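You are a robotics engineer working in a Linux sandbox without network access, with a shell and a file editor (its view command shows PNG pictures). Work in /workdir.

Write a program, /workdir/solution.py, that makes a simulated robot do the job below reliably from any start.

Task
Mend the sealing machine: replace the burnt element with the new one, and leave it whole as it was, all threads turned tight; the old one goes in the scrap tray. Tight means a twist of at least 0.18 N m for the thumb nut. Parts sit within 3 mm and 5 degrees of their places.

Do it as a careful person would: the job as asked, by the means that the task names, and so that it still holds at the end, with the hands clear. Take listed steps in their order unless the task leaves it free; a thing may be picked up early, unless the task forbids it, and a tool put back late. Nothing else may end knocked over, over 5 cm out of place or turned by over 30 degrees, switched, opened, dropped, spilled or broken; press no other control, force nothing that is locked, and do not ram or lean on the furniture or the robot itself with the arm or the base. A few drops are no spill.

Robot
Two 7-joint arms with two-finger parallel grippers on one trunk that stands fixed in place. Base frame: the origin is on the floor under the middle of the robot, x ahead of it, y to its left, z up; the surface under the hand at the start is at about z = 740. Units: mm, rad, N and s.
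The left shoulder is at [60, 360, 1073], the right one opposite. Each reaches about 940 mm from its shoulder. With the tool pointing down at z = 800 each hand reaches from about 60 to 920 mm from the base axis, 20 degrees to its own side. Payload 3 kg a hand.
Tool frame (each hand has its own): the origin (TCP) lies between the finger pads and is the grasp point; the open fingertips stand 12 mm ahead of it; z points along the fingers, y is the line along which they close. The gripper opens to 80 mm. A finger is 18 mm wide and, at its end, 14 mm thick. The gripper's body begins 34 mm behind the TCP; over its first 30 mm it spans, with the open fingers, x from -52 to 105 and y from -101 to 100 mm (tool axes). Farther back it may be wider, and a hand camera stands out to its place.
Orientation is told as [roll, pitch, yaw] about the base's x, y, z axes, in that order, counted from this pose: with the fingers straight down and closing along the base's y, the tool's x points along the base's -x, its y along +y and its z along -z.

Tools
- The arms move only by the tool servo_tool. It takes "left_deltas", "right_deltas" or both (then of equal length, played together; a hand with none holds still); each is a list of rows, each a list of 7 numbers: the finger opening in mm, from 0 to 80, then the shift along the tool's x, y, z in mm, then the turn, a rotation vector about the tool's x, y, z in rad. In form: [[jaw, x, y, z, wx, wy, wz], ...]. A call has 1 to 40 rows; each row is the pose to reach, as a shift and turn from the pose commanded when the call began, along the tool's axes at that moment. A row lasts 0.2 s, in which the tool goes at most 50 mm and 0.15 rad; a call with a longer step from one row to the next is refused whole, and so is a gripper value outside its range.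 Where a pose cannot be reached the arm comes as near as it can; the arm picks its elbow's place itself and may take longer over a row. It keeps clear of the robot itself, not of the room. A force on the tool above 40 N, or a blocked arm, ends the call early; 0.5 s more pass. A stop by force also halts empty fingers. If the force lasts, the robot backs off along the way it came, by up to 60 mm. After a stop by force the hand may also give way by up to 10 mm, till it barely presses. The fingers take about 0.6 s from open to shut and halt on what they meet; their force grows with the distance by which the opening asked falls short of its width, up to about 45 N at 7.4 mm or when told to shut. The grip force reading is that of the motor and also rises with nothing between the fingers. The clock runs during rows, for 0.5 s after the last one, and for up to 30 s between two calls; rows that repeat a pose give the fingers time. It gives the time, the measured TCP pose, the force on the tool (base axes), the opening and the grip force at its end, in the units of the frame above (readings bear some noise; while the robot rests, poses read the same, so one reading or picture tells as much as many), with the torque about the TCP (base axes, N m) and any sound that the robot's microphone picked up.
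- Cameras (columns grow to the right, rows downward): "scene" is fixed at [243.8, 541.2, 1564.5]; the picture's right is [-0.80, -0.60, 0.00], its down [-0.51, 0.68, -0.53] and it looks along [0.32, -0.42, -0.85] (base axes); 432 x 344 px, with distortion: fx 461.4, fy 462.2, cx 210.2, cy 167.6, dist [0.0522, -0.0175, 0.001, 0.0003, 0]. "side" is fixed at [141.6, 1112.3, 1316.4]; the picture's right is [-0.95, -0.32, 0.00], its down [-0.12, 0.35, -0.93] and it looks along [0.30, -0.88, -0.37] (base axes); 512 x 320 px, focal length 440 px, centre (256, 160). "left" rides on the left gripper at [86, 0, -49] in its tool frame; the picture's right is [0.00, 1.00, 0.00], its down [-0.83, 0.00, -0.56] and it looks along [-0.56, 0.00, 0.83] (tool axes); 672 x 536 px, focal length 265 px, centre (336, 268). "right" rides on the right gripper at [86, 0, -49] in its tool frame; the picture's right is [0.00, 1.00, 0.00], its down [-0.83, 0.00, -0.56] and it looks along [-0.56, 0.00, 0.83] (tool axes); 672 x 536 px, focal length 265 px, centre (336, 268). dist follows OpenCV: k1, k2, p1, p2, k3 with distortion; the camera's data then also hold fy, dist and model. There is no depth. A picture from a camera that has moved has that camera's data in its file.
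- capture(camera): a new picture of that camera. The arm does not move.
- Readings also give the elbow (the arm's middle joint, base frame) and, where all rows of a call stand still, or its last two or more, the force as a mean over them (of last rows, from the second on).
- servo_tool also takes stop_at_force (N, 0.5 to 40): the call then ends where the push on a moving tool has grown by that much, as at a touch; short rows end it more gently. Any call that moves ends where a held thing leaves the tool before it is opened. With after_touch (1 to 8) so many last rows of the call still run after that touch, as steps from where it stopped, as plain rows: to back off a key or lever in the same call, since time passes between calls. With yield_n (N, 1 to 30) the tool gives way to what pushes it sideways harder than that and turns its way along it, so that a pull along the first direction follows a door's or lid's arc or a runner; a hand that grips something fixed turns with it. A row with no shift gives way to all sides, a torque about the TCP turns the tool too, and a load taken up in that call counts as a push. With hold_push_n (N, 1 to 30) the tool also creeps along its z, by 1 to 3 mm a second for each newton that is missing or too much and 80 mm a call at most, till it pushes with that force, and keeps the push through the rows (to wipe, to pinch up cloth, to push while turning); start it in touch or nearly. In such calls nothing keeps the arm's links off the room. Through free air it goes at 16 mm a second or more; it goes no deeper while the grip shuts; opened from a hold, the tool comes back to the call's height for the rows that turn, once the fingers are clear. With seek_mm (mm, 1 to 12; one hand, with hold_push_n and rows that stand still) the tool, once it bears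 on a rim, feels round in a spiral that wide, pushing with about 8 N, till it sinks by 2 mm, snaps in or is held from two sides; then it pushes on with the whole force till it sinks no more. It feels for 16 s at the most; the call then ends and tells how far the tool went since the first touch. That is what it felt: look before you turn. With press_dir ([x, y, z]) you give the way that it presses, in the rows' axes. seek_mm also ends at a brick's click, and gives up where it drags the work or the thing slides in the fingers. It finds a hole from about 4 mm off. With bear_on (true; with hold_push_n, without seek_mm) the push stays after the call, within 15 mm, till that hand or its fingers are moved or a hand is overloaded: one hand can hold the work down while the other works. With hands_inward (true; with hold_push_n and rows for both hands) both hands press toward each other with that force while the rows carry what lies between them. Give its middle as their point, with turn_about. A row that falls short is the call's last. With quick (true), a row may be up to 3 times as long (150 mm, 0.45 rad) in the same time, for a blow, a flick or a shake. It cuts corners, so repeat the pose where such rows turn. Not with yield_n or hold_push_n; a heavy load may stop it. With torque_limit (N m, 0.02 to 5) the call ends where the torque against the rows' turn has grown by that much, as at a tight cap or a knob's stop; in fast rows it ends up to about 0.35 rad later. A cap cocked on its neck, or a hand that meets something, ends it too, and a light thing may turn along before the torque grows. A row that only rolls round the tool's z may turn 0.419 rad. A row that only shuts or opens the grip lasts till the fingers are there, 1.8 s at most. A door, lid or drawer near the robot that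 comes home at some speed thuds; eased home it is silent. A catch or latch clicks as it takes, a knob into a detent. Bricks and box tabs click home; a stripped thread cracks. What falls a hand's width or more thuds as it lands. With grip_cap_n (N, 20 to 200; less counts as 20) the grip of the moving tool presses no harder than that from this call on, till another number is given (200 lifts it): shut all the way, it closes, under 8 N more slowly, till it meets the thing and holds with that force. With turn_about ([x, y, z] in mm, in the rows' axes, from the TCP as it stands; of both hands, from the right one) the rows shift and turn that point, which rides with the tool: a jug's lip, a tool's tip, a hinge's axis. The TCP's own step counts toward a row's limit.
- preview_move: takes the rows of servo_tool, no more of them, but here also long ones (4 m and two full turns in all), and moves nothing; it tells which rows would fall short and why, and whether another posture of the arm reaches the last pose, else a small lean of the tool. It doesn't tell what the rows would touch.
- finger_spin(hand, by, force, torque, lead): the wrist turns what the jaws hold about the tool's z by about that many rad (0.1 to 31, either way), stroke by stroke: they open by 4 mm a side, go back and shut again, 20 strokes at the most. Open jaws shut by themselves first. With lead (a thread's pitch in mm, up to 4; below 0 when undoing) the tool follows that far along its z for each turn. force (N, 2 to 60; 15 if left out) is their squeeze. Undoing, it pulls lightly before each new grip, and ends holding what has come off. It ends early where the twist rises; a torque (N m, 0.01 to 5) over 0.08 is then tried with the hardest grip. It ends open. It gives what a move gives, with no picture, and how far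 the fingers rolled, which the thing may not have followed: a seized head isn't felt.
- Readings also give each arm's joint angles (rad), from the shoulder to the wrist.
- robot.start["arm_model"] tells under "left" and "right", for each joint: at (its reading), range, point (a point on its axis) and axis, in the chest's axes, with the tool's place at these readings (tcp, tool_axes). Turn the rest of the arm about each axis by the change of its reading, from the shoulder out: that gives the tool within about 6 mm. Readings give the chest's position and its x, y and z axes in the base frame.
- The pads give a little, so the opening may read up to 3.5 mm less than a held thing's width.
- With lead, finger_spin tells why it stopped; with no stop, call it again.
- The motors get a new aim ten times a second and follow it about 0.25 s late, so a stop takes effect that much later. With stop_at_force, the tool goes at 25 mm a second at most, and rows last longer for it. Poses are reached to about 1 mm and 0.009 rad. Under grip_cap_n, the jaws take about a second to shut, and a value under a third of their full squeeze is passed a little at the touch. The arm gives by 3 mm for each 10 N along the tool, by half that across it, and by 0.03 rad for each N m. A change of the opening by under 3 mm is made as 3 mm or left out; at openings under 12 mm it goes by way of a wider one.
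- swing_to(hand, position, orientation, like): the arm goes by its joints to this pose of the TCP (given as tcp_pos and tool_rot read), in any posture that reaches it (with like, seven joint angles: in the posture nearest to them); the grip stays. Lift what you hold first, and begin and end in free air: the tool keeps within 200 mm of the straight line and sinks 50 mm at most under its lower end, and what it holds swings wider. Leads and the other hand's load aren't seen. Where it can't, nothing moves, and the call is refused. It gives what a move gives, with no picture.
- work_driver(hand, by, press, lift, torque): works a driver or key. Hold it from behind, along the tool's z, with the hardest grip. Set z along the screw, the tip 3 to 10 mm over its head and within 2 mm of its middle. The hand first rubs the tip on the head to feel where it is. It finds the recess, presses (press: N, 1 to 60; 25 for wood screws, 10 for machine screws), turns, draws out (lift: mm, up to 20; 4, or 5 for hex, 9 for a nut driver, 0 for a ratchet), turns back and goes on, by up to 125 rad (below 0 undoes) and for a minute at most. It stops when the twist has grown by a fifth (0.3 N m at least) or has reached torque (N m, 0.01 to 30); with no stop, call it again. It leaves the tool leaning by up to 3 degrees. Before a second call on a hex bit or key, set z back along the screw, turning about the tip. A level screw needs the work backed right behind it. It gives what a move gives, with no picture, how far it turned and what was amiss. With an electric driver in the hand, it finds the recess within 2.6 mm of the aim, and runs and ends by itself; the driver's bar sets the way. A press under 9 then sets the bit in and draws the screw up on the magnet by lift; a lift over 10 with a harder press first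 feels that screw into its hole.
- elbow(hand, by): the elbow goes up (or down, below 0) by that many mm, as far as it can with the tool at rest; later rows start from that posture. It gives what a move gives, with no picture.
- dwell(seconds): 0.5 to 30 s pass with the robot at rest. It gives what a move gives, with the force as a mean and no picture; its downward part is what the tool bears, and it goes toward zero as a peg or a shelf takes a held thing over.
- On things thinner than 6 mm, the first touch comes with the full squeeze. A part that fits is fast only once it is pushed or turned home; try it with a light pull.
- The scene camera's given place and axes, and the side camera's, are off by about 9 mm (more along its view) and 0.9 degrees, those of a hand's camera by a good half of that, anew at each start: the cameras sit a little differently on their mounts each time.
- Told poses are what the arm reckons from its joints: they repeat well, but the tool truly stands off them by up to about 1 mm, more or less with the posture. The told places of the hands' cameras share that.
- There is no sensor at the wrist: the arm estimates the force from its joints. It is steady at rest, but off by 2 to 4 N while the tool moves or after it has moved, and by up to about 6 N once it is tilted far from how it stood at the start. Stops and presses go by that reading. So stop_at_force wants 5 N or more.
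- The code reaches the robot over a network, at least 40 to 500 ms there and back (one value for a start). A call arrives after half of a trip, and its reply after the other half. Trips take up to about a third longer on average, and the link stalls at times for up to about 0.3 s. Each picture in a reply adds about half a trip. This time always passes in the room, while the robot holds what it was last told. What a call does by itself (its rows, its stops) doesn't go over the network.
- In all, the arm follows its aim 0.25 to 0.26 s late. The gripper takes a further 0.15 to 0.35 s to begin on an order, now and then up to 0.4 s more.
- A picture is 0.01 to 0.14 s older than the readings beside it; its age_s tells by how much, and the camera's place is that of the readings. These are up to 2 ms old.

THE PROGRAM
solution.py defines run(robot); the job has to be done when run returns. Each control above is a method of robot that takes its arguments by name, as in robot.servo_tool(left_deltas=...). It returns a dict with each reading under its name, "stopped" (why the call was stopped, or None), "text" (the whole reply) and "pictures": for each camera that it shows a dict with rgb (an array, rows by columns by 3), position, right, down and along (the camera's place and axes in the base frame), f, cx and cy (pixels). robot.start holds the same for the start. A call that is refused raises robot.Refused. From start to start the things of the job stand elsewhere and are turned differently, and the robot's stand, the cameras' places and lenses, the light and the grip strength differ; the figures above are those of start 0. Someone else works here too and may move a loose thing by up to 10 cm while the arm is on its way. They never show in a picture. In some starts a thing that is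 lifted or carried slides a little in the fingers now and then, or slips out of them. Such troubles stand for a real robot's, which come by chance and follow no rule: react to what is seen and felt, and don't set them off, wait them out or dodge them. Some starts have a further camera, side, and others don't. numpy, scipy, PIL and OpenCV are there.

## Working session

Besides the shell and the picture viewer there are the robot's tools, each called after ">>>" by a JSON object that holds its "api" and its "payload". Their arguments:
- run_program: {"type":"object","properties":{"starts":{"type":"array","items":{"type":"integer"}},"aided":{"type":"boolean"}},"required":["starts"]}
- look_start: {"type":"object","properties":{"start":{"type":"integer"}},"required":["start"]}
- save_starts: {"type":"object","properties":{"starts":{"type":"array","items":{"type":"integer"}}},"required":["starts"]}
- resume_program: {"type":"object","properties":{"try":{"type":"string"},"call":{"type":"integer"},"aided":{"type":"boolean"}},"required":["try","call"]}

Start 0 reads:
time: 0.0
left_tcp_pos: [570.4, 276.1, 1064.3]
left_tool_rot: [0.0, 0.0, 0.002]
left_force: [0.0, 0.0, 0.1]
left_wrist_torque: [0.0, 0.0, 0.01]
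left_width: 80.0
left_gripper_force: 0.1
left_joint angles: [0.082, -0.082, 0.08, 2.183, 0.007, 1.04, 0.159]
left_elbow: [115.2, 349.0, 1395.0]
right_tcp_pos: [484.1, -207.2, 1110.8]
right_tool_rot: [0.0, 0.0, 0.0]
right_force: [0.0, 0.0, 0.0]
right_wrist_torque: [0.0, 0.0, 0.0]
right_width: 80.0
right_gripper_force: 0.2
right_joint angles: [0.182, -0.326, 0.15, 2.313, 0.052, 1.152, 0.302]
right_elbow: [34.0, -352.1, 1397.9]
chest position: [-0.2, -0.0, 1072.8]
chest axes: [[1.0, 0.0004, 0.0], [-0.0004, 1.0, 0.0], [0.0, 0.0, 1.0]]
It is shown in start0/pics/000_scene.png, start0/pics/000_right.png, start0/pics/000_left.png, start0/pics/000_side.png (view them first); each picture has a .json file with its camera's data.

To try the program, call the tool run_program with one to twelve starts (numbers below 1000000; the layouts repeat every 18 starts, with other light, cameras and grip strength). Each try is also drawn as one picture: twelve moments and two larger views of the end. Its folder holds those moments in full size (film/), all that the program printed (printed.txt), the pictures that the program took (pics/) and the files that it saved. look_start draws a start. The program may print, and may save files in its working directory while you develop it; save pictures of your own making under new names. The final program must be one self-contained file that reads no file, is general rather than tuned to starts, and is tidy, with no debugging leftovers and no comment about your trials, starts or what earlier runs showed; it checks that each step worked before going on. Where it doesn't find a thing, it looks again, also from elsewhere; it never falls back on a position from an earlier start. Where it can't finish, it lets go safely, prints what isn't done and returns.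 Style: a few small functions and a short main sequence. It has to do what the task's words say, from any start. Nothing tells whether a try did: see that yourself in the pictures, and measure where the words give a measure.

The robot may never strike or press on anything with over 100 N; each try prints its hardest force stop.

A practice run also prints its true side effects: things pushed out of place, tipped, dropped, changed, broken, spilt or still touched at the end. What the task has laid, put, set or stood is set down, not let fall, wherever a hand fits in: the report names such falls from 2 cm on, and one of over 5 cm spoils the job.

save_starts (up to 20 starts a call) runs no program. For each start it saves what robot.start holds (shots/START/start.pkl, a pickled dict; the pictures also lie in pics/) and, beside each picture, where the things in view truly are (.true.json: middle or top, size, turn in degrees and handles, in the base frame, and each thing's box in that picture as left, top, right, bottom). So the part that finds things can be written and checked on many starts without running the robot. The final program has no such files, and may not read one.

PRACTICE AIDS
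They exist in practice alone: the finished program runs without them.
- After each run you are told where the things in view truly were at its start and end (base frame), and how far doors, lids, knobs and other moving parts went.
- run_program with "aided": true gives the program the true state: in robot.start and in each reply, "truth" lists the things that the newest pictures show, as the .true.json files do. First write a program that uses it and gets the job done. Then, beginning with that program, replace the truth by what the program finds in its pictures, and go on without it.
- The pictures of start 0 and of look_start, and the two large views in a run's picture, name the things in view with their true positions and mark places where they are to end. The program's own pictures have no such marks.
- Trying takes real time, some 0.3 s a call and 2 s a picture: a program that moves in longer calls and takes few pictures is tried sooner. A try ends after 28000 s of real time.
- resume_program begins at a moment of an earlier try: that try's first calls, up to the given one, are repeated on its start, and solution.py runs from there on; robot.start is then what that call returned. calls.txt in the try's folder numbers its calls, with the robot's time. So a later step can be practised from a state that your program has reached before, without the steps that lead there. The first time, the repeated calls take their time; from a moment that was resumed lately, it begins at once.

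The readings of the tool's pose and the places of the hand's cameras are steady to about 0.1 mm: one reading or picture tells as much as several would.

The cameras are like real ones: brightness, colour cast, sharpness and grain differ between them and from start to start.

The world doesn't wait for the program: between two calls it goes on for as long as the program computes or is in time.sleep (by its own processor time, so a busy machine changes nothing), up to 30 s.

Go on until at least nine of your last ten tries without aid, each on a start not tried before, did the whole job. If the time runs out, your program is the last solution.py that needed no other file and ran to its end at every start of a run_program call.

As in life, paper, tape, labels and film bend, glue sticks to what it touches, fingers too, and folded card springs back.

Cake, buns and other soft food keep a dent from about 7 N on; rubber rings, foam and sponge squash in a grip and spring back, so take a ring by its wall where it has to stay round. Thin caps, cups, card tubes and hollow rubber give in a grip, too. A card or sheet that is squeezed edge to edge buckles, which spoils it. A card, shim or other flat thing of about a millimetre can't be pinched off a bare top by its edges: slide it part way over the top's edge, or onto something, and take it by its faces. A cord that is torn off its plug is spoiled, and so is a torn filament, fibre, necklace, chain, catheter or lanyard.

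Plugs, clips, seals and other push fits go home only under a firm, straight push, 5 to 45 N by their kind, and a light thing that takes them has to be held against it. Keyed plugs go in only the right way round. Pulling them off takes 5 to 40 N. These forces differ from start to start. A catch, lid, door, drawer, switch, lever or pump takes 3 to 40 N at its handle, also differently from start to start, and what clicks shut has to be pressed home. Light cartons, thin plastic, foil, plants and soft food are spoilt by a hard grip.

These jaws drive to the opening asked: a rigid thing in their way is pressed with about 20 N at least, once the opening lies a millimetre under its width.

```bash
cd /workdir; ls -laR . | head -50; cat start0/pics/*.json
```

```text
.:
total 16
drwxr-xr-x  4 agent agent 4096 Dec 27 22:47 .
drwxr-xr-x 22 root  root  4096 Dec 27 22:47 ..
drwxr-xr-x  2 agent agent 4096 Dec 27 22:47 pics
drwxr-xr-x  3 agent agent 4096 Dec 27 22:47 start0

./pics:
total 8
drwxr-xr-x 2 agent agent 4096 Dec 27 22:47 .
drwxr-xr-x 4 agent agent 4096 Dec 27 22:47 ..

./start0:
total 12
drwxr-xr-x 3 agent agent 4096 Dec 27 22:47 .
drwxr-xr-x 4 agent agent 4096 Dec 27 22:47 ..
drwxr-xr-x 2 agent agent 4096 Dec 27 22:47 pics

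./start0/pics:
total 1308
drwxr-xr-x 2 agent agent   4096 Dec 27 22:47 .
drwxr-xr-x 3 agent agent   4096 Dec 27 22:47 ..
-rw-r--r-- 1 agent agent    193 Jan  1  1970 000_left.json
-rw-r--r-- 1 agent agent 467710 Jan  1  1970 000_left.png
-rw-r--r-- 1 agent agent    194 Jan  1  1970 000_right.json
-rw-r--r-- 1 agent agent 359540 Jan  1  1970 000_right.png
-rw-r--r-- 1 agent agent    273 Jan  1  1970 000_scene.json
-rw-r--r-- 1 agent agent 240082 Jan  1  1970 000_scene.png
-rw-r--r-- 1 agent agent    198 Jan  1  1970 000_side.json
-rw-r--r-- 1 agent agent 240838 Jan  1  1970 000_side.png
{"position": [484.0, 275.8, 1113.6], "right": [-0.0025, 1.0, 0.0006], "down": [0.8271, 0.0017, 0.5622], "along": [0.5622, 0.0019, -0.8271], "f": 264.9, "cx": 336.0, "cy": 268.0, "age_s": 0.026}{"position": [397.4, -207.4, 1160.2], "right": [-0.0015, 1.0, 0.0005], "down": [0.8268, 0.0009, 0.5625], "along": [0.5625, 0.0012, -0.8268], "f": 264.9, "cx": 336.0, "cy": 268.0, "age_s": 0.033}{"position": [243.8, 541.2, 1564.5], "right": [-0.8017, -0.5978, 0.0], "down": [-0.5076, 0.6807, -0.5282], "along": [0.3158, -0.4235, -0.8491], "f": 461.4, "cx": 210.2, "cy": 167.6, "fy": 462.2, "dist": [0.0522, -0.0175, 0.001, 0.0003, 0], "model": "radial", "age_s": 0.05}{"position": [141.6, 1112.3, 1316.4], "right": [-0.9461, -0.3238, 0.0], "down": [-0.1205, 0.3521, -0.9282], "along": [0.3005, -0.8782, -0.3722], "f": 439.6, "cx": 256.0, "cy": 160.0, "age_s": 0.055}
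```

View /workdir/start0/pics/000_scene.png

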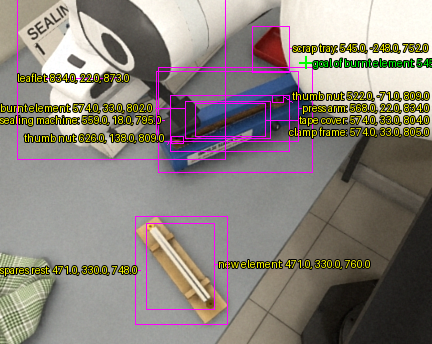

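View /workdir/start0/pics/000_right.png

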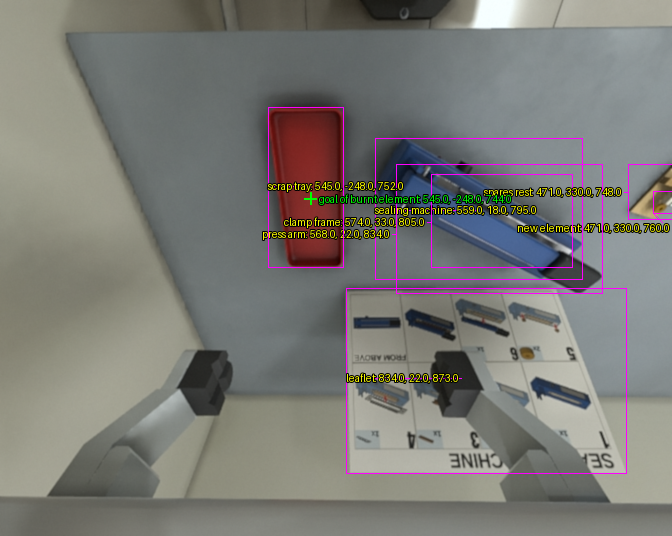

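View /workdir/start0/pics/000_left.png

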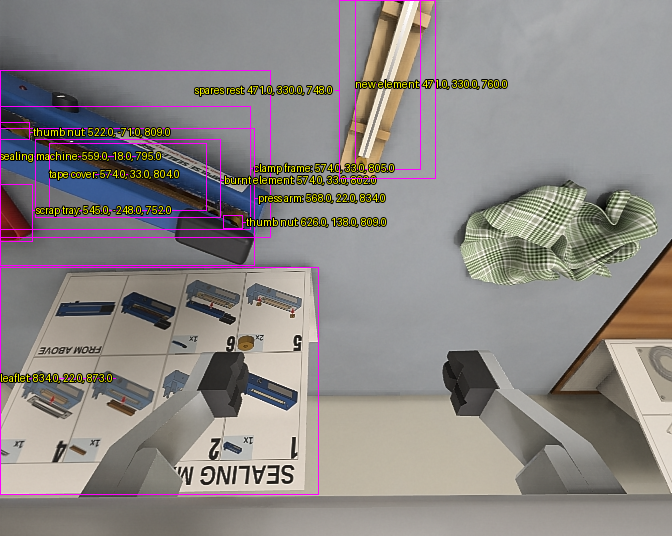

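View /workdir/start0/pics/000_side.png

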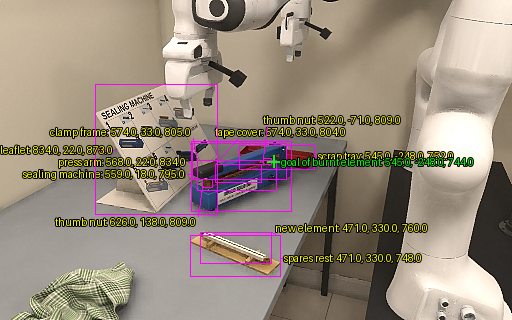

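>>> {"api": "save_starts", "payload": {"starts": [0,1,2,3,4,5,6,7,8,9,10,11,12,13,14,15,16,17]}}

```text
shots/0: start.pkl, pics/000_scene.true.json, pics/000_right.true.json, pics/000_left.true.json, pics/000_side.true.json
shots/1: start.pkl, pics/000_scene.true.json, pics/000_right.true.json, pics/000_left.true.json, pics/000_side.true.json
shots/2: start.pkl, pics/000_scene.true.json, pics/000_right.true.json, pics/000_left.true.json, pics/000_side.true.json
shots/3: start.pkl, pics/000_scene.true.json, pics/000_right.true.json, pics/000_left.true.json, pics/000_side.true.json
shots/4: start.pkl, pics/000_scene.true.json, pics/000_right.true.json, pics/000_left.true.json, pics/000_side.true.json
shots/5: start.pkl, pics/000_scene.true.json, pics/000_right.true.json, pics/000_left.true.json, pics/000_side.true.json
shots/6: start.pkl, pics/000_scene.true.json, pics/000_right.true.json, pics/000_left.true.json, pics/000_side.true.json
shots/7: start.pkl, pics/000_scene.true.json, pics/000_right.true.json, pics/000_left.true.json, pics/000_side.true.json
shots/8: start.pkl, pics/000_scene.true.json, pics/000_right.true.json, pics/000_left.true.json, pics/000_side.true.json
shots/9: start.pkl, pics/000_scene.true.json, pics/000_right.true.json, pics/000_left.true.json, pics/000_side.true.json
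shots/10: start.pkl, pics/000_scene.true.json, pics/000_right.true.json, pics/000_left.true.json, pics/000_side.true.json
shots/11: start.pkl, pics/000_scene.true.json, pics/000_right.true.json, pics/000_left.true.json, pics/000_side.true.json
shots/12: start.pkl, pics/000_scene.true.json, pics/000_right.true.json, pics/000_left.true.json, pics/000_side.true.json
shots/13: start.pkl, pics/000_scene.true.json, pics/000_right.true.json, pics/000_left.true.json, pics/000_side.true.json
shots/14: start.pkl, pics/000_scene.true.json, pics/000_right.true.json, pics/000_left.true.json, pics/000_side.true.json
shots/15: start.pkl, pics/000_scene.true.json, pics/000_right.true.json, pics/000_left.true.json, pics/000_side.true.json
shots/16: start.pkl, pics/000_scene.true.json, pics/000_right.true.json, pics/000_left.true.json, pics/000_side.true.json
shots/17: start.pkl, pics/000_scene.true.json, pics/000_right.true.json, pics/000_left.true.json, pics/000_side.true.json
```

```bash
cd /workdir; ls -R shots/0 shots/1; cat shots/0/pics/000_scene.true.json; echo; python3 -c "
import pickle
s=pickle.load(open('shots/0/start.pkl','rb'))
for k,v in s.items():
    if k=='pictures':
        for c,p in v.items(): print(c,{a:(b if a!='rgb' else b.shape) for a,b in p.items()})
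    else: print(k,v)
"; nproc; free -g; python3 -V; pip list 2>/dev/null
```

```text
shots/0:
pics
start.pkl

shots/0/pics:
000_left.json
000_left.png
000_left.true.json
000_right.json
000_right.png
000_right.true.json
000_scene.json
000_scene.png
000_scene.true.json
000_side.json
000_side.png
000_side.true.json

shots/1:
pics
start.pkl

shots/1/pics:
000_left.json
000_left.png
000_left.true.json
000_right.json
000_right.png
000_right.true.json
000_scene.json
000_scene.png
000_scene.true.json
000_side.json
000_side.png
000_side.true.json
{"time_s": 0.0, "things": [{"name": "sealing machine", "centre": [559.0, 18.0, 795.0], "size": [330.0, 92.0, 111.0], "yaw": -116.0, "tilt": 0, "foot_top_z": [740.0, 851.0], "box": [158, 67, 312, 172]}, {"name": "new element", "centre": [471.0, 330.0, 760.0], "size": [199.0, 15.0, 9.0], "yaw": -15.0, "tilt": 0, "foot_top_z": [756.0, 765.0], "box": [146, 223, 214, 309]}, {"name": "tape cover", "centre": [574.0, 33.0, 804.0], "size": [160.0, 38.0, 13.0], "yaw": -116.0, "tilt": 0, "foot_top_z": [798.0, 811.0], "box": [195, 103, 265, 136]}, {"name": "clamp frame", "centre": [574.0, 33.0, 805.0], "size": [266.0, 48.0, 10.0], "yaw": -116.0, "tilt": 0, "foot_top_z": [800.0, 810.0], "box": [170, 95, 289, 151]}, {"name": "press arm", "centre": [568.0, 22.0, 834.0], "size": [330.0, 60.0, 46.0], "yaw": -116.0, "tilt": 0, "foot_top_z": [811.0, 857.0], "box": [156, 71, 298, 141]}, {"name": "thumb nut", "centre": [626.0, 138.0, 809.0], "size": [26.0, 26.0, 12.0], "yaw": -116.0, "tilt": 0, "foot_top_z": [803.0, 815.0], "box": [171, 136, 183, 143]}, {"name": "thumb nut", "centre": [522.0, -71.0, 809.0], "size": [26.0, 26.0, 12.0], "yaw": -116.0, "tilt": 0, "foot_top_z": [803.0, 815.0], "box": [272, 95, 283, 102]}, {"name": "burnt element", "centre": [574.0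, 33.0, 802.0], "size": [199.0, 15.0, 9.0], "yaw": -116.0, "tilt": 0, "foot_top_z": [798.0, 807.0], "box": [185, 101, 270, 138]}, {"name": "scrap tray", "top": [545.0, -248.0, 744.0], "size": [90.0, 240.0], "yaw": 90.0}, {"name": "spares rest", "centre": [471.0, 330.0, 748.0], "size": [50.0, 220.0, 16.0], "yaw": -105.0, "tilt": 0, "foot_top_z": [740.0, 756.0], "box": [135, 216, 227, 324]}, {"name": "scrap tray", "centre": [545.0, -248.0, 752.0], "size": [100.0, 250.0, 25.0], "yaw": -90.0, "tilt": 0, "foot_top_z": [740.0, 765.0], "box": [252, 26, 289, 72]}, {"name": "leaflet", "centre": [834.0, 22.0, 873.0], "size": [420.0, 193.0, 265.0], "yaw": -89.0, "tilt": 0, "foot_top_z": [740.0, 1005.0], "box": [17, -1, 225, 159]}]}
stopped None
text time: 0.0
left_tcp_pos: [570.4, 276.1, 1064.3]
left_tool_rot: [0.0, 0.0, 0.002]
left_force: [0.0, 0.0, 0.1]
left_wrist_torque: [0.0, 0.0, 0.01]
left_width: 80.0
left_gripper_force: 0.1
left_joint angles: [0.082, -0.082, 0.08, 2.183, 0.007, 1.04, 0.159]
left_elbow: [115.2, 349.0, 1395.0]
right_tcp_pos: [484.1, -207.2, 1110.8]
right_tool_rot: [0.0, 0.0, 0.0]
right_force: [0.0, 0.0, 0.0]
right_wrist_torque: [0.0, 0.0, 0.0]
right_width: 80.0
right_gripper_force: 0.2
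right_joint angles: [0.182, -0.326, 0.15, 2.313, 0.052, 1.152, 0.302]
right_elbow: [34.0, -352.1, 1397.9]
chest position: [-0.2, -0.0, 1072.8]
chest axes: [[1.0, 0.0004, 0.0], [-0.0004, 1.0, 0.0], [0.0, 0.0, 1.0]]
time 0.0
left_tcp_pos [570.4, 276.1, 1064.3]
left_tool_rot [0.0, 0.0, 0.002]
left_force [0.0, 0.0, 0.1]
left_wrist_torque [0.0, 0.0, 0.01]
left_width 80.0
left_gripper_force 0.1
left_joint angles [0.082, -0.082, 0.08, 2.183, 0.007, 1.04, 0.159]
left_elbow [115.2, 349.0, 1395.0]
right_tcp_pos [484.1, -207.2, 1110.8]
right_tool_rot [0.0, 0.0, 0.0]
right_force [0.0, 0.0, 0.0]
right_wrist_torque [0.0, 0.0, 0.0]
right_width 80.0
right_gripper_force 0.2
right_joint angles [0.182, -0.326, 0.15, 2.313, 0.052, 1.152, 0.302]
right_elbow [34.0, -352.1, 1397.9]
chest position [-0.2, -0.0, 1072.8]
chest axes [[1.0, 0.0004, 0.0], [-0.0004, 1.0, 0.0], [0.0, 0.0, 1.0]]
scene {'position': array([ 243.8,  541.2, 1564.5]), 'right': array([-0.8017, -0.5978,  0.    ]), 'down': array([-0.5076,  0.6807, -0.5282]), 'along': array([ 0.3158, -0.4235, -0.8491]), 'f': 461.4, 'cx': 210.2, 'cy': 167.6, 'fy': 462.2, 'dist': array([ 0.0522, -0.0175,  0.001 ,  0.0003,  0.    ]), 'model': 'radial', 'age_s': 0.05, 'rgb': (344, 432, 3)}
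right {'position': array([ 397.4, -207.4, 1160.2]), 'right': array([-1.5e-03,  1.0e+00,  5.0e-04]), 'down': array([0.8268, 0.0009, 0.5625]), 'along': array([ 0.5625,  0.0012, -0.8268]), 'f': 264.9, 'cx': 336.0, 'cy': 268.0, 'age_s': 0.033, 'rgb': (536, 672, 3)}
left {'position': array([ 484. ,  275.8, 1113.6]), 'right': array([-2.5e-03,  1.0e+00,  6.0e-04]), 'down': array([0.8271, 0.0017, 0.5622]), 'along': array([ 0.5622,  0.0019, -0.8271]), 'f': 264.9, 'cx': 336.0, 'cy': 268.0, 'age_s': 0.026, 'rgb': (536, 672, 3)}
side {'position': array([ 141.6, 1112.3, 1316.4]), 'right': array([-0.9461, -0.3238,  0.    ]), 'down': array([-0.1205,  0.3521, -0.9282]), 'along': array([ 0.3005, -0.8782, -0.3722]), 'f': 439.6, 'cx': 256.0, 'cy': 160.0, 'age_s': 0.055, 'rgb': (320, 512, 3)}
arm_model {'left': {'at': [0.08186, -0.08133, 0.07994, 2.18306, 0.00768, 1.04039, 0.15882], 'range': [[-2.86234, 2.86234], [-1.72788, 1.72788], [-2.86234, 2.86234], [0.10472, 3.03687], [-2.86234, 2.86234], [-0.57596, 3.12414], [-3.64774, 2.07694]], 'point': [[60.0, 360.0, 0.0], [60.0, 360.0, 0.0], [34.4, 362.1, 315.0], [115.5, 348.8, 321.6], [483.7, 289.6, 198.3], [483.7, 289.6, 198.3], [570.5, 275.8, 91.2]], 'axis': [[0.0, 0.0, -1.0], [0.0818, 0.9966, 0.0], [0.081, -0.0067, -0.9967], [0.1608, 0.987, 0.0065], [-0.8515, 0.1354, 0.5065], [0.157, 0.9876, -0.0001], [0.0008, 0.0, 1.0]], 'slides': [False, False, False, False, False, False, False], 'tcp': [570.4, 275.8, -8.8], 'tool_axes': [[-1.0, -0.0012, 0.0008], [-0.0012, 1.0, 0.0], [-0.0008, 0.0, -1.0]]}, 'right': {'at': [0.18134, -0.32568, 0.14992, 2.31221, 0.05271, 1.15227, 0.30177], 'range': [[-2.86234, 2.86234], [-1.72788, 1.72788], [-2.86234, 2.86234], [0.10472, 3.03687], [-2.86234, 2.86234], [-0.57596, 3.12414], [-3.64774, 2.07694]], 'point': [[60.0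, -360.0, 0.0], [60.0, -360.0, 0.0], [-39.5, -378.2, 299.4], [34.3, -352.2, 325.5], [400.0, -233.6, 244.7], [400.0, -233.6, 244.7], [483.9, -207.4, 137.7]], 'axis': [[0.0, 0.0, 1.0], [-0.1804, 0.9836, 0.0], [-0.3147, -0.0577, 0.9474], [-0.3176, 0.947, -0.0478], [0.8722, 0.272, -0.4065], [-0.2976, 0.9547, 0.0003], [-0.0002, 0.0002, -1.0]], 'slides': [False, False, False, False, False, False, False], 'tcp': [483.9, -207.4, 37.7], 'tool_axes': [[-1.0, -0.0004, 0.0002], [-0.0004, 1.0, 0.0002], [-0.0002, 0.0002, -1.0]]}}
2
               total        used        free      shared  buff/cache   available
Mem:               3           0           3           0           0           3
Swap:              0           0           0
Python 3.13.15
```

```bash
cd /workdir; python3 -c "
import pickle,json,glob
for i in range(18):
    s=pickle.load(open(f'shots/{i}/start.pkl','rb'))
    th={}
    for f in glob.glob(f'shots/{i}/pics/*.true.json'):
        for t in json.load(open(f))['things']:
            if 'centre' in t: th[(t['name'],tuple(t['centre']))]=t
    print('==',i,list(s['pictures']),s['left_tcp_pos'],s['left_tool_rot'],s['right_tcp_pos'],s['right_tool_rot'],s['chest position'], s['pictures']['scene']['position'],s['pictures']['scene']['rgb'].shape,s['pictures']['left']['rgb'].shape,s['pictures']['left']['f'])
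    for k,t in sorted(th.items()): print('   ',t['name'],t['centre'],t['size'],t['yaw'],t['foot_top_z'])
"; python3 -c "
import importlib
for m in 'numpy scipy cv2 PIL matplotlib torch sklearn skimage numba mujoco'.split():
    try: print(m, importlib.import_module(m).__version__)
    except Exception as e: print(m,'no')
"; which gcc g++
```

```text
== 0 ['scene', 'right', 'left', 'side'] [570.4, 276.1, 1064.3] [0.0, 0.0, 0.002] [484.1, -207.2, 1110.8] [0.0, 0.0, 0.0] [-0.2, -0.0, 1072.8] [ 243.8  541.2 1564.5] (344, 432, 3) (536, 672, 3) 264.9
    burnt element [574.0, 33.0, 802.0] [199.0, 15.0, 9.0] -116.0 [798.0, 807.0]
    clamp frame [574.0, 33.0, 805.0] [266.0, 48.0, 10.0] -116.0 [800.0, 810.0]
    leaflet [834.0, 22.0, 873.0] [420.0, 193.0, 265.0] -89.0 [740.0, 1005.0]
    new element [471.0, 330.0, 760.0] [199.0, 15.0, 9.0] -15.0 [756.0, 765.0]
    press arm [568.0, 22.0, 834.0] [330.0, 60.0, 46.0] -116.0 [811.0, 857.0]
    scrap tray [545.0, -248.0, 752.0] [100.0, 250.0, 25.0] -90.0 [740.0, 765.0]
    sealing machine [559.0, 18.0, 795.0] [330.0, 92.0, 111.0] -116.0 [740.0, 851.0]
    spares rest [471.0, 330.0, 748.0] [50.0, 220.0, 16.0] -105.0 [740.0, 756.0]
    tape cover [574.0, 33.0, 804.0] [160.0, 38.0, 13.0] -116.0 [798.0, 811.0]
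    thumb nut [522.0, -71.0, 809.0] [26.0, 26.0, 12.0] -116.0 [803.0, 815.0]
    thumb nut [626.0, 138.0, 809.0] [26.0, 26.0, 12.0] -116.0 [803.0, 815.0]
== 1 ['scene', 'right', 'left', 'side'] [479.6, 73.5, 1007.2] [0.0, 0.0, 0.0] [528.3, -324.3, 1109.2] [0.0, 0.002, 0.002] [-0.0, 0.1, 1073.0] [ 848.5  525.8 1428.5] (344, 432, 3) (536, 672, 3) 264.9
    burnt element [464.0, -60.0, 802.0] [199.0, 15.0, 9.0] -66.0 [798.0, 807.0]
    clamp frame [464.0, -60.0, 805.0] [266.0, 48.0, 10.0] -66.0 [800.0, 810.0]
    leaflet [824.0, -21.0, 873.0] [420.0, 193.0, 265.0] -103.0 [740.0, 1005.0]
    new element [507.0, 235.0, 760.0] [199.0, 15.0, 9.0] -3.0 [756.0, 765.0]
    press arm [469.0, -71.0, 834.0] [330.0, 60.0, 46.0] -66.0 [811.0, 857.0]
    scrap tray [544.0, -316.0, 752.0] [100.0, 250.0, 25.0] -90.0 [740.0, 765.0]
    sealing machine [467.0, -80.0, 795.0] [330.0, 92.0, 111.0] -66.0 [740.0, 851.0]
    spares rest [507.0, 235.0, 748.0] [50.0, 220.0, 16.0] -93.0 [740.0, 756.0]
    tape cover [464.0, -60.0, 804.0] [160.0, 38.0, 13.0] -66.0 [798.0, 811.0]
    thumb nut [417.0, 47.0, 809.0] [26.0, 26.0, 12.0] -66.0 [803.0, 815.0]
    thumb nut [512.0, -166.0, 809.0] [26.0, 26.0, 12.0] -66.0 [803.0, 815.0]
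== 2 ['scene', 'right', 'left', 'side'] [478.5, 187.9, 1036.3] [0.0, 0.0, 0.0] [539.6, -268.5, 1059.4] [0.0, -0.001, 0.002] [0.0, 0.1, 1073.1] [  33.  1021.7 1540.2] (344, 432, 3) (536, 672, 3) 264.9
    burnt element [587.0, 51.0, 802.0] [199.0, 15.0, 9.0] -122.0 [798.0, 807.0]
    clamp frame [587.0, 51.0, 805.0] [266.0, 48.0, 10.0] -122.0 [800.0, 810.0]
    new element [579.0, 363.0, 760.0] [199.0, 15.0, 9.0] 27.0 [756.0, 765.0]
    press arm [581.0, 40.0, 834.0] [330.0, 60.0, 46.0] -122.0 [811.0, 857.0]
    scrap tray [656.0, -251.0, 752.0] [100.0, 250.0, 25.0] -93.0 [740.0, 765.0]
    sealing machine [572.0, 37.0, 795.0] [330.0, 92.0, 111.0] -122.0 [740.0, 851.0]
    spares rest [579.0, 363.0, 748.0] [50.0, 220.0, 16.0] -63.0 [740.0, 756.0]
    tape cover [587.0, 51.0, 804.0] [160.0, 38.0, 13.0] -122.0 [798.0, 811.0]
    thumb nut [526.0, -48.0, 809.0] [26.0, 26.0, 12.0] -122.0 [803.0, 815.0]
    thumb nut [649.0, 150.0, 809.0] [26.0, 26.0, 12.0] -122.0 [803.0, 815.0]
== 3 ['scene', 'right', 'left', 'side'] [599.4, 250.2, 1023.9] [0.0, 0.0, 0.002] [494.6, -221.6, 1036.6] [0.0, 0.0, 0.002] [-0.1, 0.0, 1073.1] [  10.2  566.  1339.5] (344, 432, 3) (536, 672, 3) 264.9
    burnt element [610.0, 21.0, 802.0] [199.0, 15.0, 9.0] -99.0 [798.0, 807.0]
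    clamp frame [610.0, 21.0, 805.0] [266.0, 48.0, 10.0] -99.0 [800.0, 810.0]
    leaflet [823.0, 44.0, 873.0] [420.0, 193.0, 265.0] -84.0 [740.0, 1005.0]
    new element [547.0, 340.0, 760.0] [199.0, 15.0, 9.0] 4.0 [756.0, 765.0]
    press arm [608.0, 8.0, 834.0] [330.0, 60.0, 46.0] -99.0 [811.0, 857.0]
    scrap tray [542.0, -248.0, 752.0] [100.0, 250.0, 25.0] -92.0 [740.0, 765.0]
    sealing machine [601.0, 2.0, 795.0] [330.0, 92.0, 111.0] -99.0 [740.0, 851.0]
    spares rest [547.0, 340.0, 748.0] [50.0, 220.0, 16.0] -86.0 [740.0, 756.0]
    tape cover [610.0, 21.0, 804.0] [160.0, 38.0, 13.0] -99.0 [798.0, 811.0]
    thumb nut [592.0, -94.0, 809.0] [26.0, 26.0, 12.0] -99.0 [803.0, 815.0]
    thumb nut [628.0, 137.0, 809.0] [26.0, 26.0, 12.0] -99.0 [803.0, 815.0]
== 4 ['scene', 'right', 'left', 'side'] [478.2, 202.9, 1096.0] [0.0, 0.0, 0.002] [510.2, -172.2, 1113.7] [0.0, -0.002, 0.002] [-0.1, 0.1, 1073.2] [ 146.3  926.3 1695. ] (344, 432, 3) (536, 672, 3) 264.9
    burnt element [666.0, 65.0, 802.0] [199.0, 15.0, 9.0] -133.0 [798.0, 807.0]
    clamp frame [666.0, 65.0, 805.0] [266.0, 48.0, 10.0] -133.0 [800.0, 810.0]
    new element [670.0, 373.0, 760.0] [199.0, 15.0, 9.0] -21.0 [756.0, 765.0]
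    press arm [657.0, 55.0, 834.0] [330.0, 60.0, 46.0] -133.0 [811.0, 857.0]
    scrap tray [650.0, -236.0, 752.0] [100.0, 250.0, 25.0] -102.0 [740.0, 765.0]
    sealing machine [648.0, 54.0, 795.0] [330.0, 92.0, 111.0] -133.0 [740.0, 851.0]
    spares rest [670.0, 373.0, 748.0] [50.0, 220.0, 16.0] -111.0 [740.0, 756.0]
    tape cover [666.0, 65.0, 804.0] [160.0, 38.0, 13.0] -133.0 [798.0, 811.0]
    thumb nut [587.0, -21.0, 809.0] [26.0, 26.0, 12.0] -133.0 [803.0, 815.0]
    thumb nut [746.0, 151.0, 809.0] [26.0, 26.0, 12.0] -133.0 [803.0, 815.0]
== 5 ['scene', 'right', 'left', 'side'] [576.2, 393.5, 1022.9] [0.0, 0.0, 0.0] [559.6, -184.1, 1064.8] [0.0, 0.0, 0.002] [0.0, -0.0, 1072.9] [  16.9  686.7 1388.3] (344, 432, 3) (536, 672, 3) 264.9
    burnt element [424.0, 113.0, 802.0] [199.0, 15.0, 9.0] -98.0 [798.0, 807.0]
    clamp frame [424.0, 113.0, 805.0] [266.0, 48.0, 10.0] -98.0 [800.0, 810.0]
    leaflet [723.0, 24.0, 873.0] [420.0, 193.0, 265.0] -85.0 [740.0, 1005.0]
    new element [379.0, 352.0, 760.0] [199.0, 15.0, 9.0] -20.0 [756.0, 765.0]
    press arm [423.0, 101.0, 834.0] [330.0, 60.0, 46.0] -98.0 [811.0, 857.0]
    scrap tray [450.0, -226.0, 752.0] [100.0, 250.0, 25.0] -113.0 [740.0, 765.0]
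    sealing machine [416.0, 94.0, 795.0] [330.0, 92.0, 111.0] -98.0 [740.0, 851.0]
    spares rest [379.0, 352.0, 748.0] [50.0, 220.0, 16.0] -110.0 [740.0, 756.0]
    tape cover [424.0, 113.0, 804.0] [160.0, 38.0, 13.0] -98.0 [798.0, 811.0]
numpy 2.3.5
scipy 1.16.1
cv2 4.12.0
PIL 12.3.0
matplotlib no
torch no
sklearn no
skimage no
numba no
mujoco 3.10.0Traceback (most recent call last):
  File "<string>", line 10, in <module>
    for k,t in sorted(th.items()): print('   ',t['name'],t['centre'],t['size'],t['yaw'],t['foot_top_z'])
                                                                     ~^^^^^^^^
KeyError: 'size'
which: no gcc in (/usr/local/sbin:/usr/local/bin:/usr/sbin:/usr/bin:/sbin:/bin)
which: no g++ in (/usr/local/sbin:/usr/local/bin:/usr/sbin:/usr/bin:/sbin:/bin)
```

```bash
cd /workdir; cat shots/5/pics/000_scene.true.json; echo; python3 -c "
import pickle,json,glob
for i in range(5,18):
    s=pickle.load(open(f'shots/{i}/start.pkl','rb'))
    th={}
    for f in glob.glob(f'shots/{i}/pics/*.true.json'):
        for t in json.load(open(f))['things']:
            if 'centre' in t and t['name'] not in ('tape cover','burnt element','spares rest'): th[(t['name'],tuple(t['centre']))]=t
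    print('==',i,list(s['pictures']),s['left_tcp_pos'],s['right_tcp_pos'],s['chest position'], s['pictures']['scene']['position'],s['pictures']['scene']['rgb'].shape,s['pictures']['left']['rgb'].shape,s['pictures']['left']['f'])
    for k,t in sorted(th.items()): print('   ',t['name'],t['centre'],t.get('size'),t.get('yaw'))
"
```

```text
{"time_s": 0.0, "things": [{"name": "sealing machine", "centre": [416.0, 94.0, 795.0], "size": [330.0, 92.0, 111.0], "yaw": -98.0, "tilt": 0, "foot_top_z": [740.0, 851.0], "box": [183, 136, 298, 237]}, {"name": "new element", "centre": [379.0, 352.0, 760.0], "size": [199.0, 15.0, 9.0], "yaw": -20.0, "tilt": 0, "foot_top_z": [756.0, 765.0], "box": [164, 234, 212, 306]}, {"name": "tape cover", "centre": [424.0, 113.0, 804.0], "size": [160.0, 38.0, 13.0], "yaw": -98.0, "tilt": 0, "foot_top_z": [798.0, 811.0], "box": [216, 168, 265, 201]}, {"name": "clamp frame", "centre": [424.0, 113.0, 805.0], "size": [266.0, 48.0, 10.0], "yaw": -98.0, "tilt": 0, "foot_top_z": [800.0, 810.0], "box": [191, 163, 282, 216]}, {"name": "press arm", "centre": [423.0, 101.0, 834.0], "size": [330.0, 60.0, 46.0], "yaw": -98.0, "tilt": 0, "foot_top_z": [811.0, 857.0], "box": [185, 139, 294, 205]}, {"name": "thumb nut", "centre": [440.0, 229.0, 809.0], "size": [26.0, 26.0, 12.0], "yaw": -98.0, "tilt": 0, "foot_top_z": [803.0, 815.0], "box": [196, 201, 208, 210]}, {"name": "thumb nut", "centre": [408.0, -2.0, 809.0], "size": [26.0, 26.0, 12.0], "yaw": -98.0, "tilt": 0, "foot_top_z": [803.0, 815.0], "box": [267, 160, 276, 167]}, {"name": "burnt element", "centre": [424.0, 113.0, 802.0], "size": [199.0, 15.0, 9.0], "yaw": -98.0, "tilt": 0, "foot_top_z": [798.0, 807.0], "box": [208, 167, 267, 204]}, {"name": "scrap tray", "top": [450.0, -226.0, 744.0], "size": [90.0, 240.0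], "yaw": 67.0}, {"name": "scrap tray", "centre": [450.0, -226.0, 752.0], "size": [100.0, 250.0, 25.0], "yaw": -113.0, "tilt": 0, "foot_top_z": [740.0, 765.0], "box": [264, 114, 338, 166]}, {"name": "spares rest", "centre": [379.0, 352.0, 748.0], "size": [50.0, 220.0, 16.0], "yaw": -110.0, "tilt": 0, "foot_top_z": [740.0, 756.0], "box": [155, 232, 223, 320]}, {"name": "tea towel", "centre": [574.0, 620.0, 763.0], "corners": [[507.0, 696.0, 767.0], [533.0, 481.0, 748.0], [656.0, 511.0, 749.0], [636.0, 722.0, 774.0]], "top_z": 807.0, "own_corners": [[636.0, 722.0, 774.0], [522.0, 703.0, 741.0], [567.0, 572.0, 798.0], [670.0, 556.0, 745.0]], "lies_open": 0.26, "box": [-16, 247, 89, 348]}, {"name": "leaflet", "centre": [723.0, 24.0, 873.0], "size": [420.0, 193.0, 265.0], "yaw": -85.0, "tilt": 0, "foot_top_z": [740.0, 1005.0], "box": [105, 35, 241, 193]}]}
== 5 ['scene', 'right', 'left', 'side'] [576.2, 393.5, 1022.9] [559.6, -184.1, 1064.8] [0.0, -0.0, 1072.9] [  16.9  686.7 1388.3] (344, 432, 3) (536, 672, 3) 264.9
    clamp frame [424.0, 113.0, 805.0] [266.0, 48.0, 10.0] -98.0
    leaflet [723.0, 24.0, 873.0] [420.0, 193.0, 265.0] -85.0
    new element [379.0, 352.0, 760.0] [199.0, 15.0, 9.0] -20.0
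    press arm [423.0, 101.0, 834.0] [330.0, 60.0, 46.0] -98.0
    scrap tray [450.0, -226.0, 752.0] [100.0, 250.0, 25.0] -113.0
    sealing machine [416.0, 94.0, 795.0] [330.0, 92.0, 111.0] -98.0
    tea towel [574.0, 620.0, 763.0] None None
    thumb nut [408.0, -2.0, 809.0] [26.0, 26.0, 12.0] -98.0
    thumb nut [440.0, 229.0, 809.0] [26.0, 26.0, 12.0] -98.0
== 6 ['scene', 'right', 'left', 'side'] [638.5, 145.1, 1050.0] [561.4, -346.1, 1036.9] [0.0, -0.0, 1073.0] [ 197.9  575.7 1373.4] (344, 432, 3) (536, 672, 3) 264.9
    clamp frame [597.0, 5.0, 805.0] [266.0, 48.0, 10.0] -109.0
    leaflet [845.0, -84.0, 873.0] [420.0, 193.0, 265.0] -85.0
    new element [599.0, 244.0, 760.0] [199.0, 15.0, 9.0] -8.0
    press arm [593.0, -8.0, 834.0] [330.0, 60.0, 46.0] -109.0
    scrap tray [552.0, -324.0, 752.0] [100.0, 250.0, 25.0] -76.0
    sealing machine [585.0, -12.0, 795.0] [330.0, 92.0, 111.0] -109.0
    thumb nut [558.0, -106.0, 809.0] [26.0, 26.0, 12.0] -109.0
    thumb nut [636.0, 115.0, 809.0] [26.0, 26.0, 12.0] -109.0
== 7 ['scene', 'right', 'left', 'side'] [641.2, 190.7, 1073.5] [541.1, -228.1, 1016.9] [-0.0, -0.2, 1073.2] [  46.1  677.6 1212. ] (344, 432, 3) (536, 672, 3) 264.9
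    clamp frame [562.0, 30.0, 805.0] [266.0, 48.0, 10.0] -115.0
    leaflet [806.0, 80.0, 873.0] [420.0, 193.0, 265.0] -88.0
    new element [541.0, 327.0, 760.0] [199.0, 15.0, 9.0] -4.0
    press arm [557.0, 18.0, 834.0] [330.0, 60.0, 46.0] -115.0
    scrap tray [512.0, -224.0, 752.0] [100.0, 250.0, 25.0] -91.0
    sealing machine [548.0, 14.0, 795.0] [330.0, 92.0, 111.0] -115.0
    thumb nut [513.0, -76.0, 809.0] [26.0, 26.0, 12.0] -115.0
    thumb nut [612.0, 136.0, 809.0] [26.0, 26.0, 12.0] -115.0
== 8 ['scene', 'right', 'left', 'side'] [626.9, 293.5, 1034.6] [475.7, -198.4, 1051.9] [-0.2, 0.0, 1073.0] [  75.   596.5 1398.1] (344, 432, 3) (536, 672, 3) 264.9
    clamp frame [486.0, 44.0, 805.0] [266.0, 48.0, 10.0] -122.0
    leaflet [825.0, 89.0, 873.0] [420.0, 193.0, 265.0] -91.0
    new element [564.0, 287.0, 760.0] [199.0, 15.0, 9.0] 7.0
    press arm [479.0, 33.0, 834.0] [330.0, 60.0, 46.0] -122.0
    scrap tray [511.0, -275.0, 752.0] [100.0, 250.0, 25.0] -120.0
    sealing machine [471.0, 30.0, 795.0] [330.0, 92.0, 111.0] -122.0
    tea towel [674.0, 570.0, 763.0] None None
    thumb nut [424.0, -55.0, 809.0] [26.0, 26.0, 12.0] -122.0
    thumb nut [548.0, 143.0, 809.0] [26.0, 26.0, 12.0] -122.0
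== 9 ['scene', 'right', 'left', 'side'] [602.3, 266.2, 1083.5] [562.0, -289.8, 1066.5] [-0.0, 0.1, 1073.0] [ -86.4   15.2 1492.7] (344, 432, 3) (536, 672, 3) 264.9
    clamp frame [360.0, 41.0, 805.0] [266.0, 48.0, 10.0] -90.0
    leaflet [738.0, 32.0, 873.0] [420.0, 193.0, 265.0] -79.0
    new element [391.0, 347.0, 760.0] [199.0, 15.0, 9.0] -17.0
    press arm [360.0, 28.0, 834.0] [330.0, 60.0, 46.0] -90.0
    scrap tray [440.0, -238.0, 752.0] [100.0, 250.0, 25.0] -85.0
    sealing machine [354.0, 21.0, 795.0] [330.0, 92.0, 111.0] -90.0
    thumb nut [360.0, 158.0, 809.0] [26.0, 26.0, 12.0] -90.0
== 10 ['scene', 'right', 'left', 'side'] [638.1, 233.0, 1051.0] [515.4, -214.1, 1005.2] [-0.0, 0.2, 1073.1] [ 274.   782.6 1135.7] (344, 432, 3) (536, 672, 3) 264.9
    clamp frame [674.0, 51.0, 805.0] [266.0, 48.0, 10.0] -102.0
    leaflet [874.0, 84.0, 873.0] [420.0, 193.0, 265.0] -88.0
    new element [522.0, 291.0, 760.0] [199.0, 15.0, 9.0] -25.0
    press arm [672.0, 38.0, 834.0] [330.0, 60.0, 46.0] -102.0
    scrap tray [583.0, -291.0, 752.0] [100.0, 250.0, 25.0] -73.0
    sealing machine [664.0, 33.0, 795.0] [330.0, 92.0, 111.0] -102.0
    thumb nut [651.0, -64.0, 809.0] [26.0, 26.0, 12.0] -102.0
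    thumb nut [698.0, 166.0, 809.0] [26.0, 26.0, 12.0] -102.0
== 11 ['scene', 'right', 'left', 'side'] [622.0, 288.8, 1032.4] [512.3, -287.9, 1058.7] [0.1, 0.1, 1072.9] [ 195.9  688.2 1378.9] (344, 432, 3) (536, 672, 3) 264.9
    clamp frame [488.0, 65.0, 805.0] [266.0, 48.0, 10.0] -101.0
    leaflet [834.0, -22.0, 873.0] [420.0, 193.0, 265.0] -90.0
    new element [500.0, 321.0, 760.0] [199.0, 15.0, 9.0] 10.0
    press arm [485.0, 52.0, 834.0] [330.0, 60.0, 46.0] -101.0
    scrap tray [515.0, -300.0, 752.0] [100.0, 250.0, 25.0] -108.0
    sealing machine [478.0, 46.0, 795.0] [330.0, 92.0, 111.0] -101.0
    tea towel [674.0, 570.0, 763.0] None None
    thumb nut [466.0, -50.0, 809.0] [26.0, 26.0, 12.0] -101.0
    thumb nut [509.0, 180.0, 809.0] [26.0, 26.0, 12.0] -101.0
== 12 ['scene', 'right', 'left', 'side'] [497.0, 162.3, 1103.8] [593.2, -239.6, 1030.0] [0.1, 0.1, 1073.0] [  32.8  849.4 1630.4] (344, 432, 3) (536, 672, 3) 264.9
    clamp frame [588.0, 20.0, 805.0] [266.0, 48.0, 10.0] -113.0
    new element [599.0, 348.0, 760.0] [199.0, 15.0, 9.0] 14.0
    press arm [583.0, 8.0, 834.0] [330.0, 60.0, 46.0] -113.0
    scrap tray [595.0, -250.0, 752.0] [100.0, 250.0, 25.0] -91.0
    sealing machine [574.0, 4.0, 795.0] [330.0, 92.0, 111.0] -113.0
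    thumb nut [543.0, -88.0, 809.0] [26.0, 26.0, 12.0] -113.0
    thumb nut [633.0, 128.0, 809.0] [26.0, 26.0, 12.0] -113.0
== 13 ['scene', 'right', 'left', 'side'] [544.9, 166.7, 1050.2] [492.1, -194.5, 1013.9] [-0.0, -0.0, 1073.0] [ 887.4  744.5 1092.2] (344, 432, 3) (536, 672, 3) 264.9
    clamp frame [537.0, 26.0, 805.0] [266.0, 48.0, 10.0] -57.0
    leaflet [815.0, 124.0, 873.0] [420.0, 193.0, 265.0] -99.0
    new element [555.0, 320.0, 760.0] [199.0, 15.0, 9.0] 11.0
    press arm [544.0, 15.0, 834.0] [330.0, 60.0, 46.0] -57.0
    scrap tray [507.0, -225.0, 752.0] [100.0, 250.0, 25.0] -90.0
    sealing machine [542.0, 6.0, 795.0] [330.0, 92.0, 111.0] -57.0
    thumb nut [473.0, 124.0, 809.0] [26.0, 26.0, 12.0] -57.0
    thumb nut [600.0, -72.0, 809.0] [26.0, 26.0, 12.0] -57.0
== 14 ['scene', 'right', 'left', 'side'] [554.1, 178.7, 1037.1] [518.6, -253.7, 1014.7] [-0.2, 0.1, 1073.0] [  54.3 -228.7 1596.3] (344, 432, 3) (536, 672, 3) 264.9
    clamp frame [573.0, 33.0, 805.0] [266.0, 48.0, 10.0] -87.0
    leaflet [810.0, 47.0, 873.0] [420.0, 193.0, 265.0] -102.0
    new element [552.0, 357.0, 760.0] [199.0, 15.0, 9.0] 15.0
    press arm [573.0, 20.0, 834.0] [330.0, 60.0, 46.0] -87.0
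    scrap tray [506.0, -242.0, 752.0] [100.0, 250.0, 25.0] -89.0
    sealing machine [568.0, 13.0, 795.0] [330.0, 92.0, 111.0] -87.0
    thumb nut [566.0, 150.0, 809.0] [26.0, 26.0, 12.0] -87.0
    thumb nut [579.0, -83.0, 809.0] [26.0, 26.0, 12.0] -87.0
== 15 ['scene', 'right', 'left', 'side'] [536.7, 150.7, 1084.4] [497.2, -207.3, 1050.1] [0.0, -0.0, 1073.2] [ 436.2  621.7 1582.9] (344, 432, 3) (536, 672, 3) 264.9
    clamp frame [655.0, 14.0, 805.0] [266.0, 48.0, 10.0] -142.0
    new element [608.0, 375.0, 760.0] [199.0, 15.0, 9.0] 16.0
    press arm [645.0, 6.0, 834.0] [330.0, 60.0, 46.0] -142.0
    scrap tray [638.0, -247.0, 752.0] [100.0, 250.0, 25.0] -110.0
    sealing machine [635.0, 7.0, 795.0] [330.0, 92.0, 111.0] -142.0
    thumb nut [563.0, -58.0, 809.0] [26.0, 26.0, 12.0] -142.0
    thumb nut [747.0, 87.0, 809.0] [26.0, 26.0, 12.0] -142.0
== 16 ['scene', 'right', 'left', 'side'] [513.3, 178.2, 1084.7] [633.6, -256.4, 1084.4] [0.0, 0.1, 1073.0] [ 231.8  710.1 1378.7] (344, 432, 3) (536, 672, 3) 264.9
    clamp frame [645.0, 12.0, 805.0] [266.0, 48.0, 10.0] -138.0
    new element [648.0, 341.0, 760.0] [199.0, 15.0, 9.0] -18.0
    press arm [635.0, 4.0, 834.0] [330.0, 60.0, 46.0] -138.0
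    scrap tray [620.0, -250.0, 752.0] [100.0, 250.0, 25.0] -77.0
    sealing machine [626.0, 4.0, 795.0] [330.0, 92.0, 111.0] -138.0
    thumb nut [558.0, -65.0, 809.0] [26.0, 26.0, 12.0] -138.0
    thumb nut [732.0, 90.0, 809.0] [26.0, 26.0, 12.0] -138.0
== 17 ['scene', 'right', 'left', 'side'] [563.4, 128.0, 1015.4] [604.7, -311.8, 1055.5] [-0.0, 0.0, 1073.2] [  21.1  639.8 1344.3] (344, 432, 3) (536, 672, 3) 264.9
    clamp frame [479.0, 10.0, 805.0] [266.0, 48.0, 10.0] -101.0
    leaflet [810.0, 45.0, 873.0] [420.0, 193.0, 265.0] -74.0
    new element [479.0, 366.0, 760.0] [199.0, 15.0, 9.0] -13.0
    press arm [477.0, -2.0, 834.0] [330.0, 60.0, 46.0] -101.0
    scrap tray [548.0, -251.0, 752.0] [100.0, 250.0, 25.0] -90.0
    sealing machine [469.0, -8.0, 795.0] [330.0, 92.0, 111.0] -101.0
    thumb nut [456.0, -104.0, 809.0] [26.0, 26.0, 12.0] -101.0
    thumb nut [502.0, 125.0, 809.0] [26.0, 26.0, 12.0] -101.0
```

```bash
cd /workdir; python3 -c "
import cv2,numpy as np
for cam,n in (('scene',0),):
    ims=[cv2.imread(f'shots/{i}/pics/000_{cam}.png') for i in range(18)]
    rows=[np.hstack(ims[r*4:(r+1)*4]) for r in range(4)]
    cv2.imwrite('m_scene.png',np.vstack(rows))
"
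```

```text
(no output)
```

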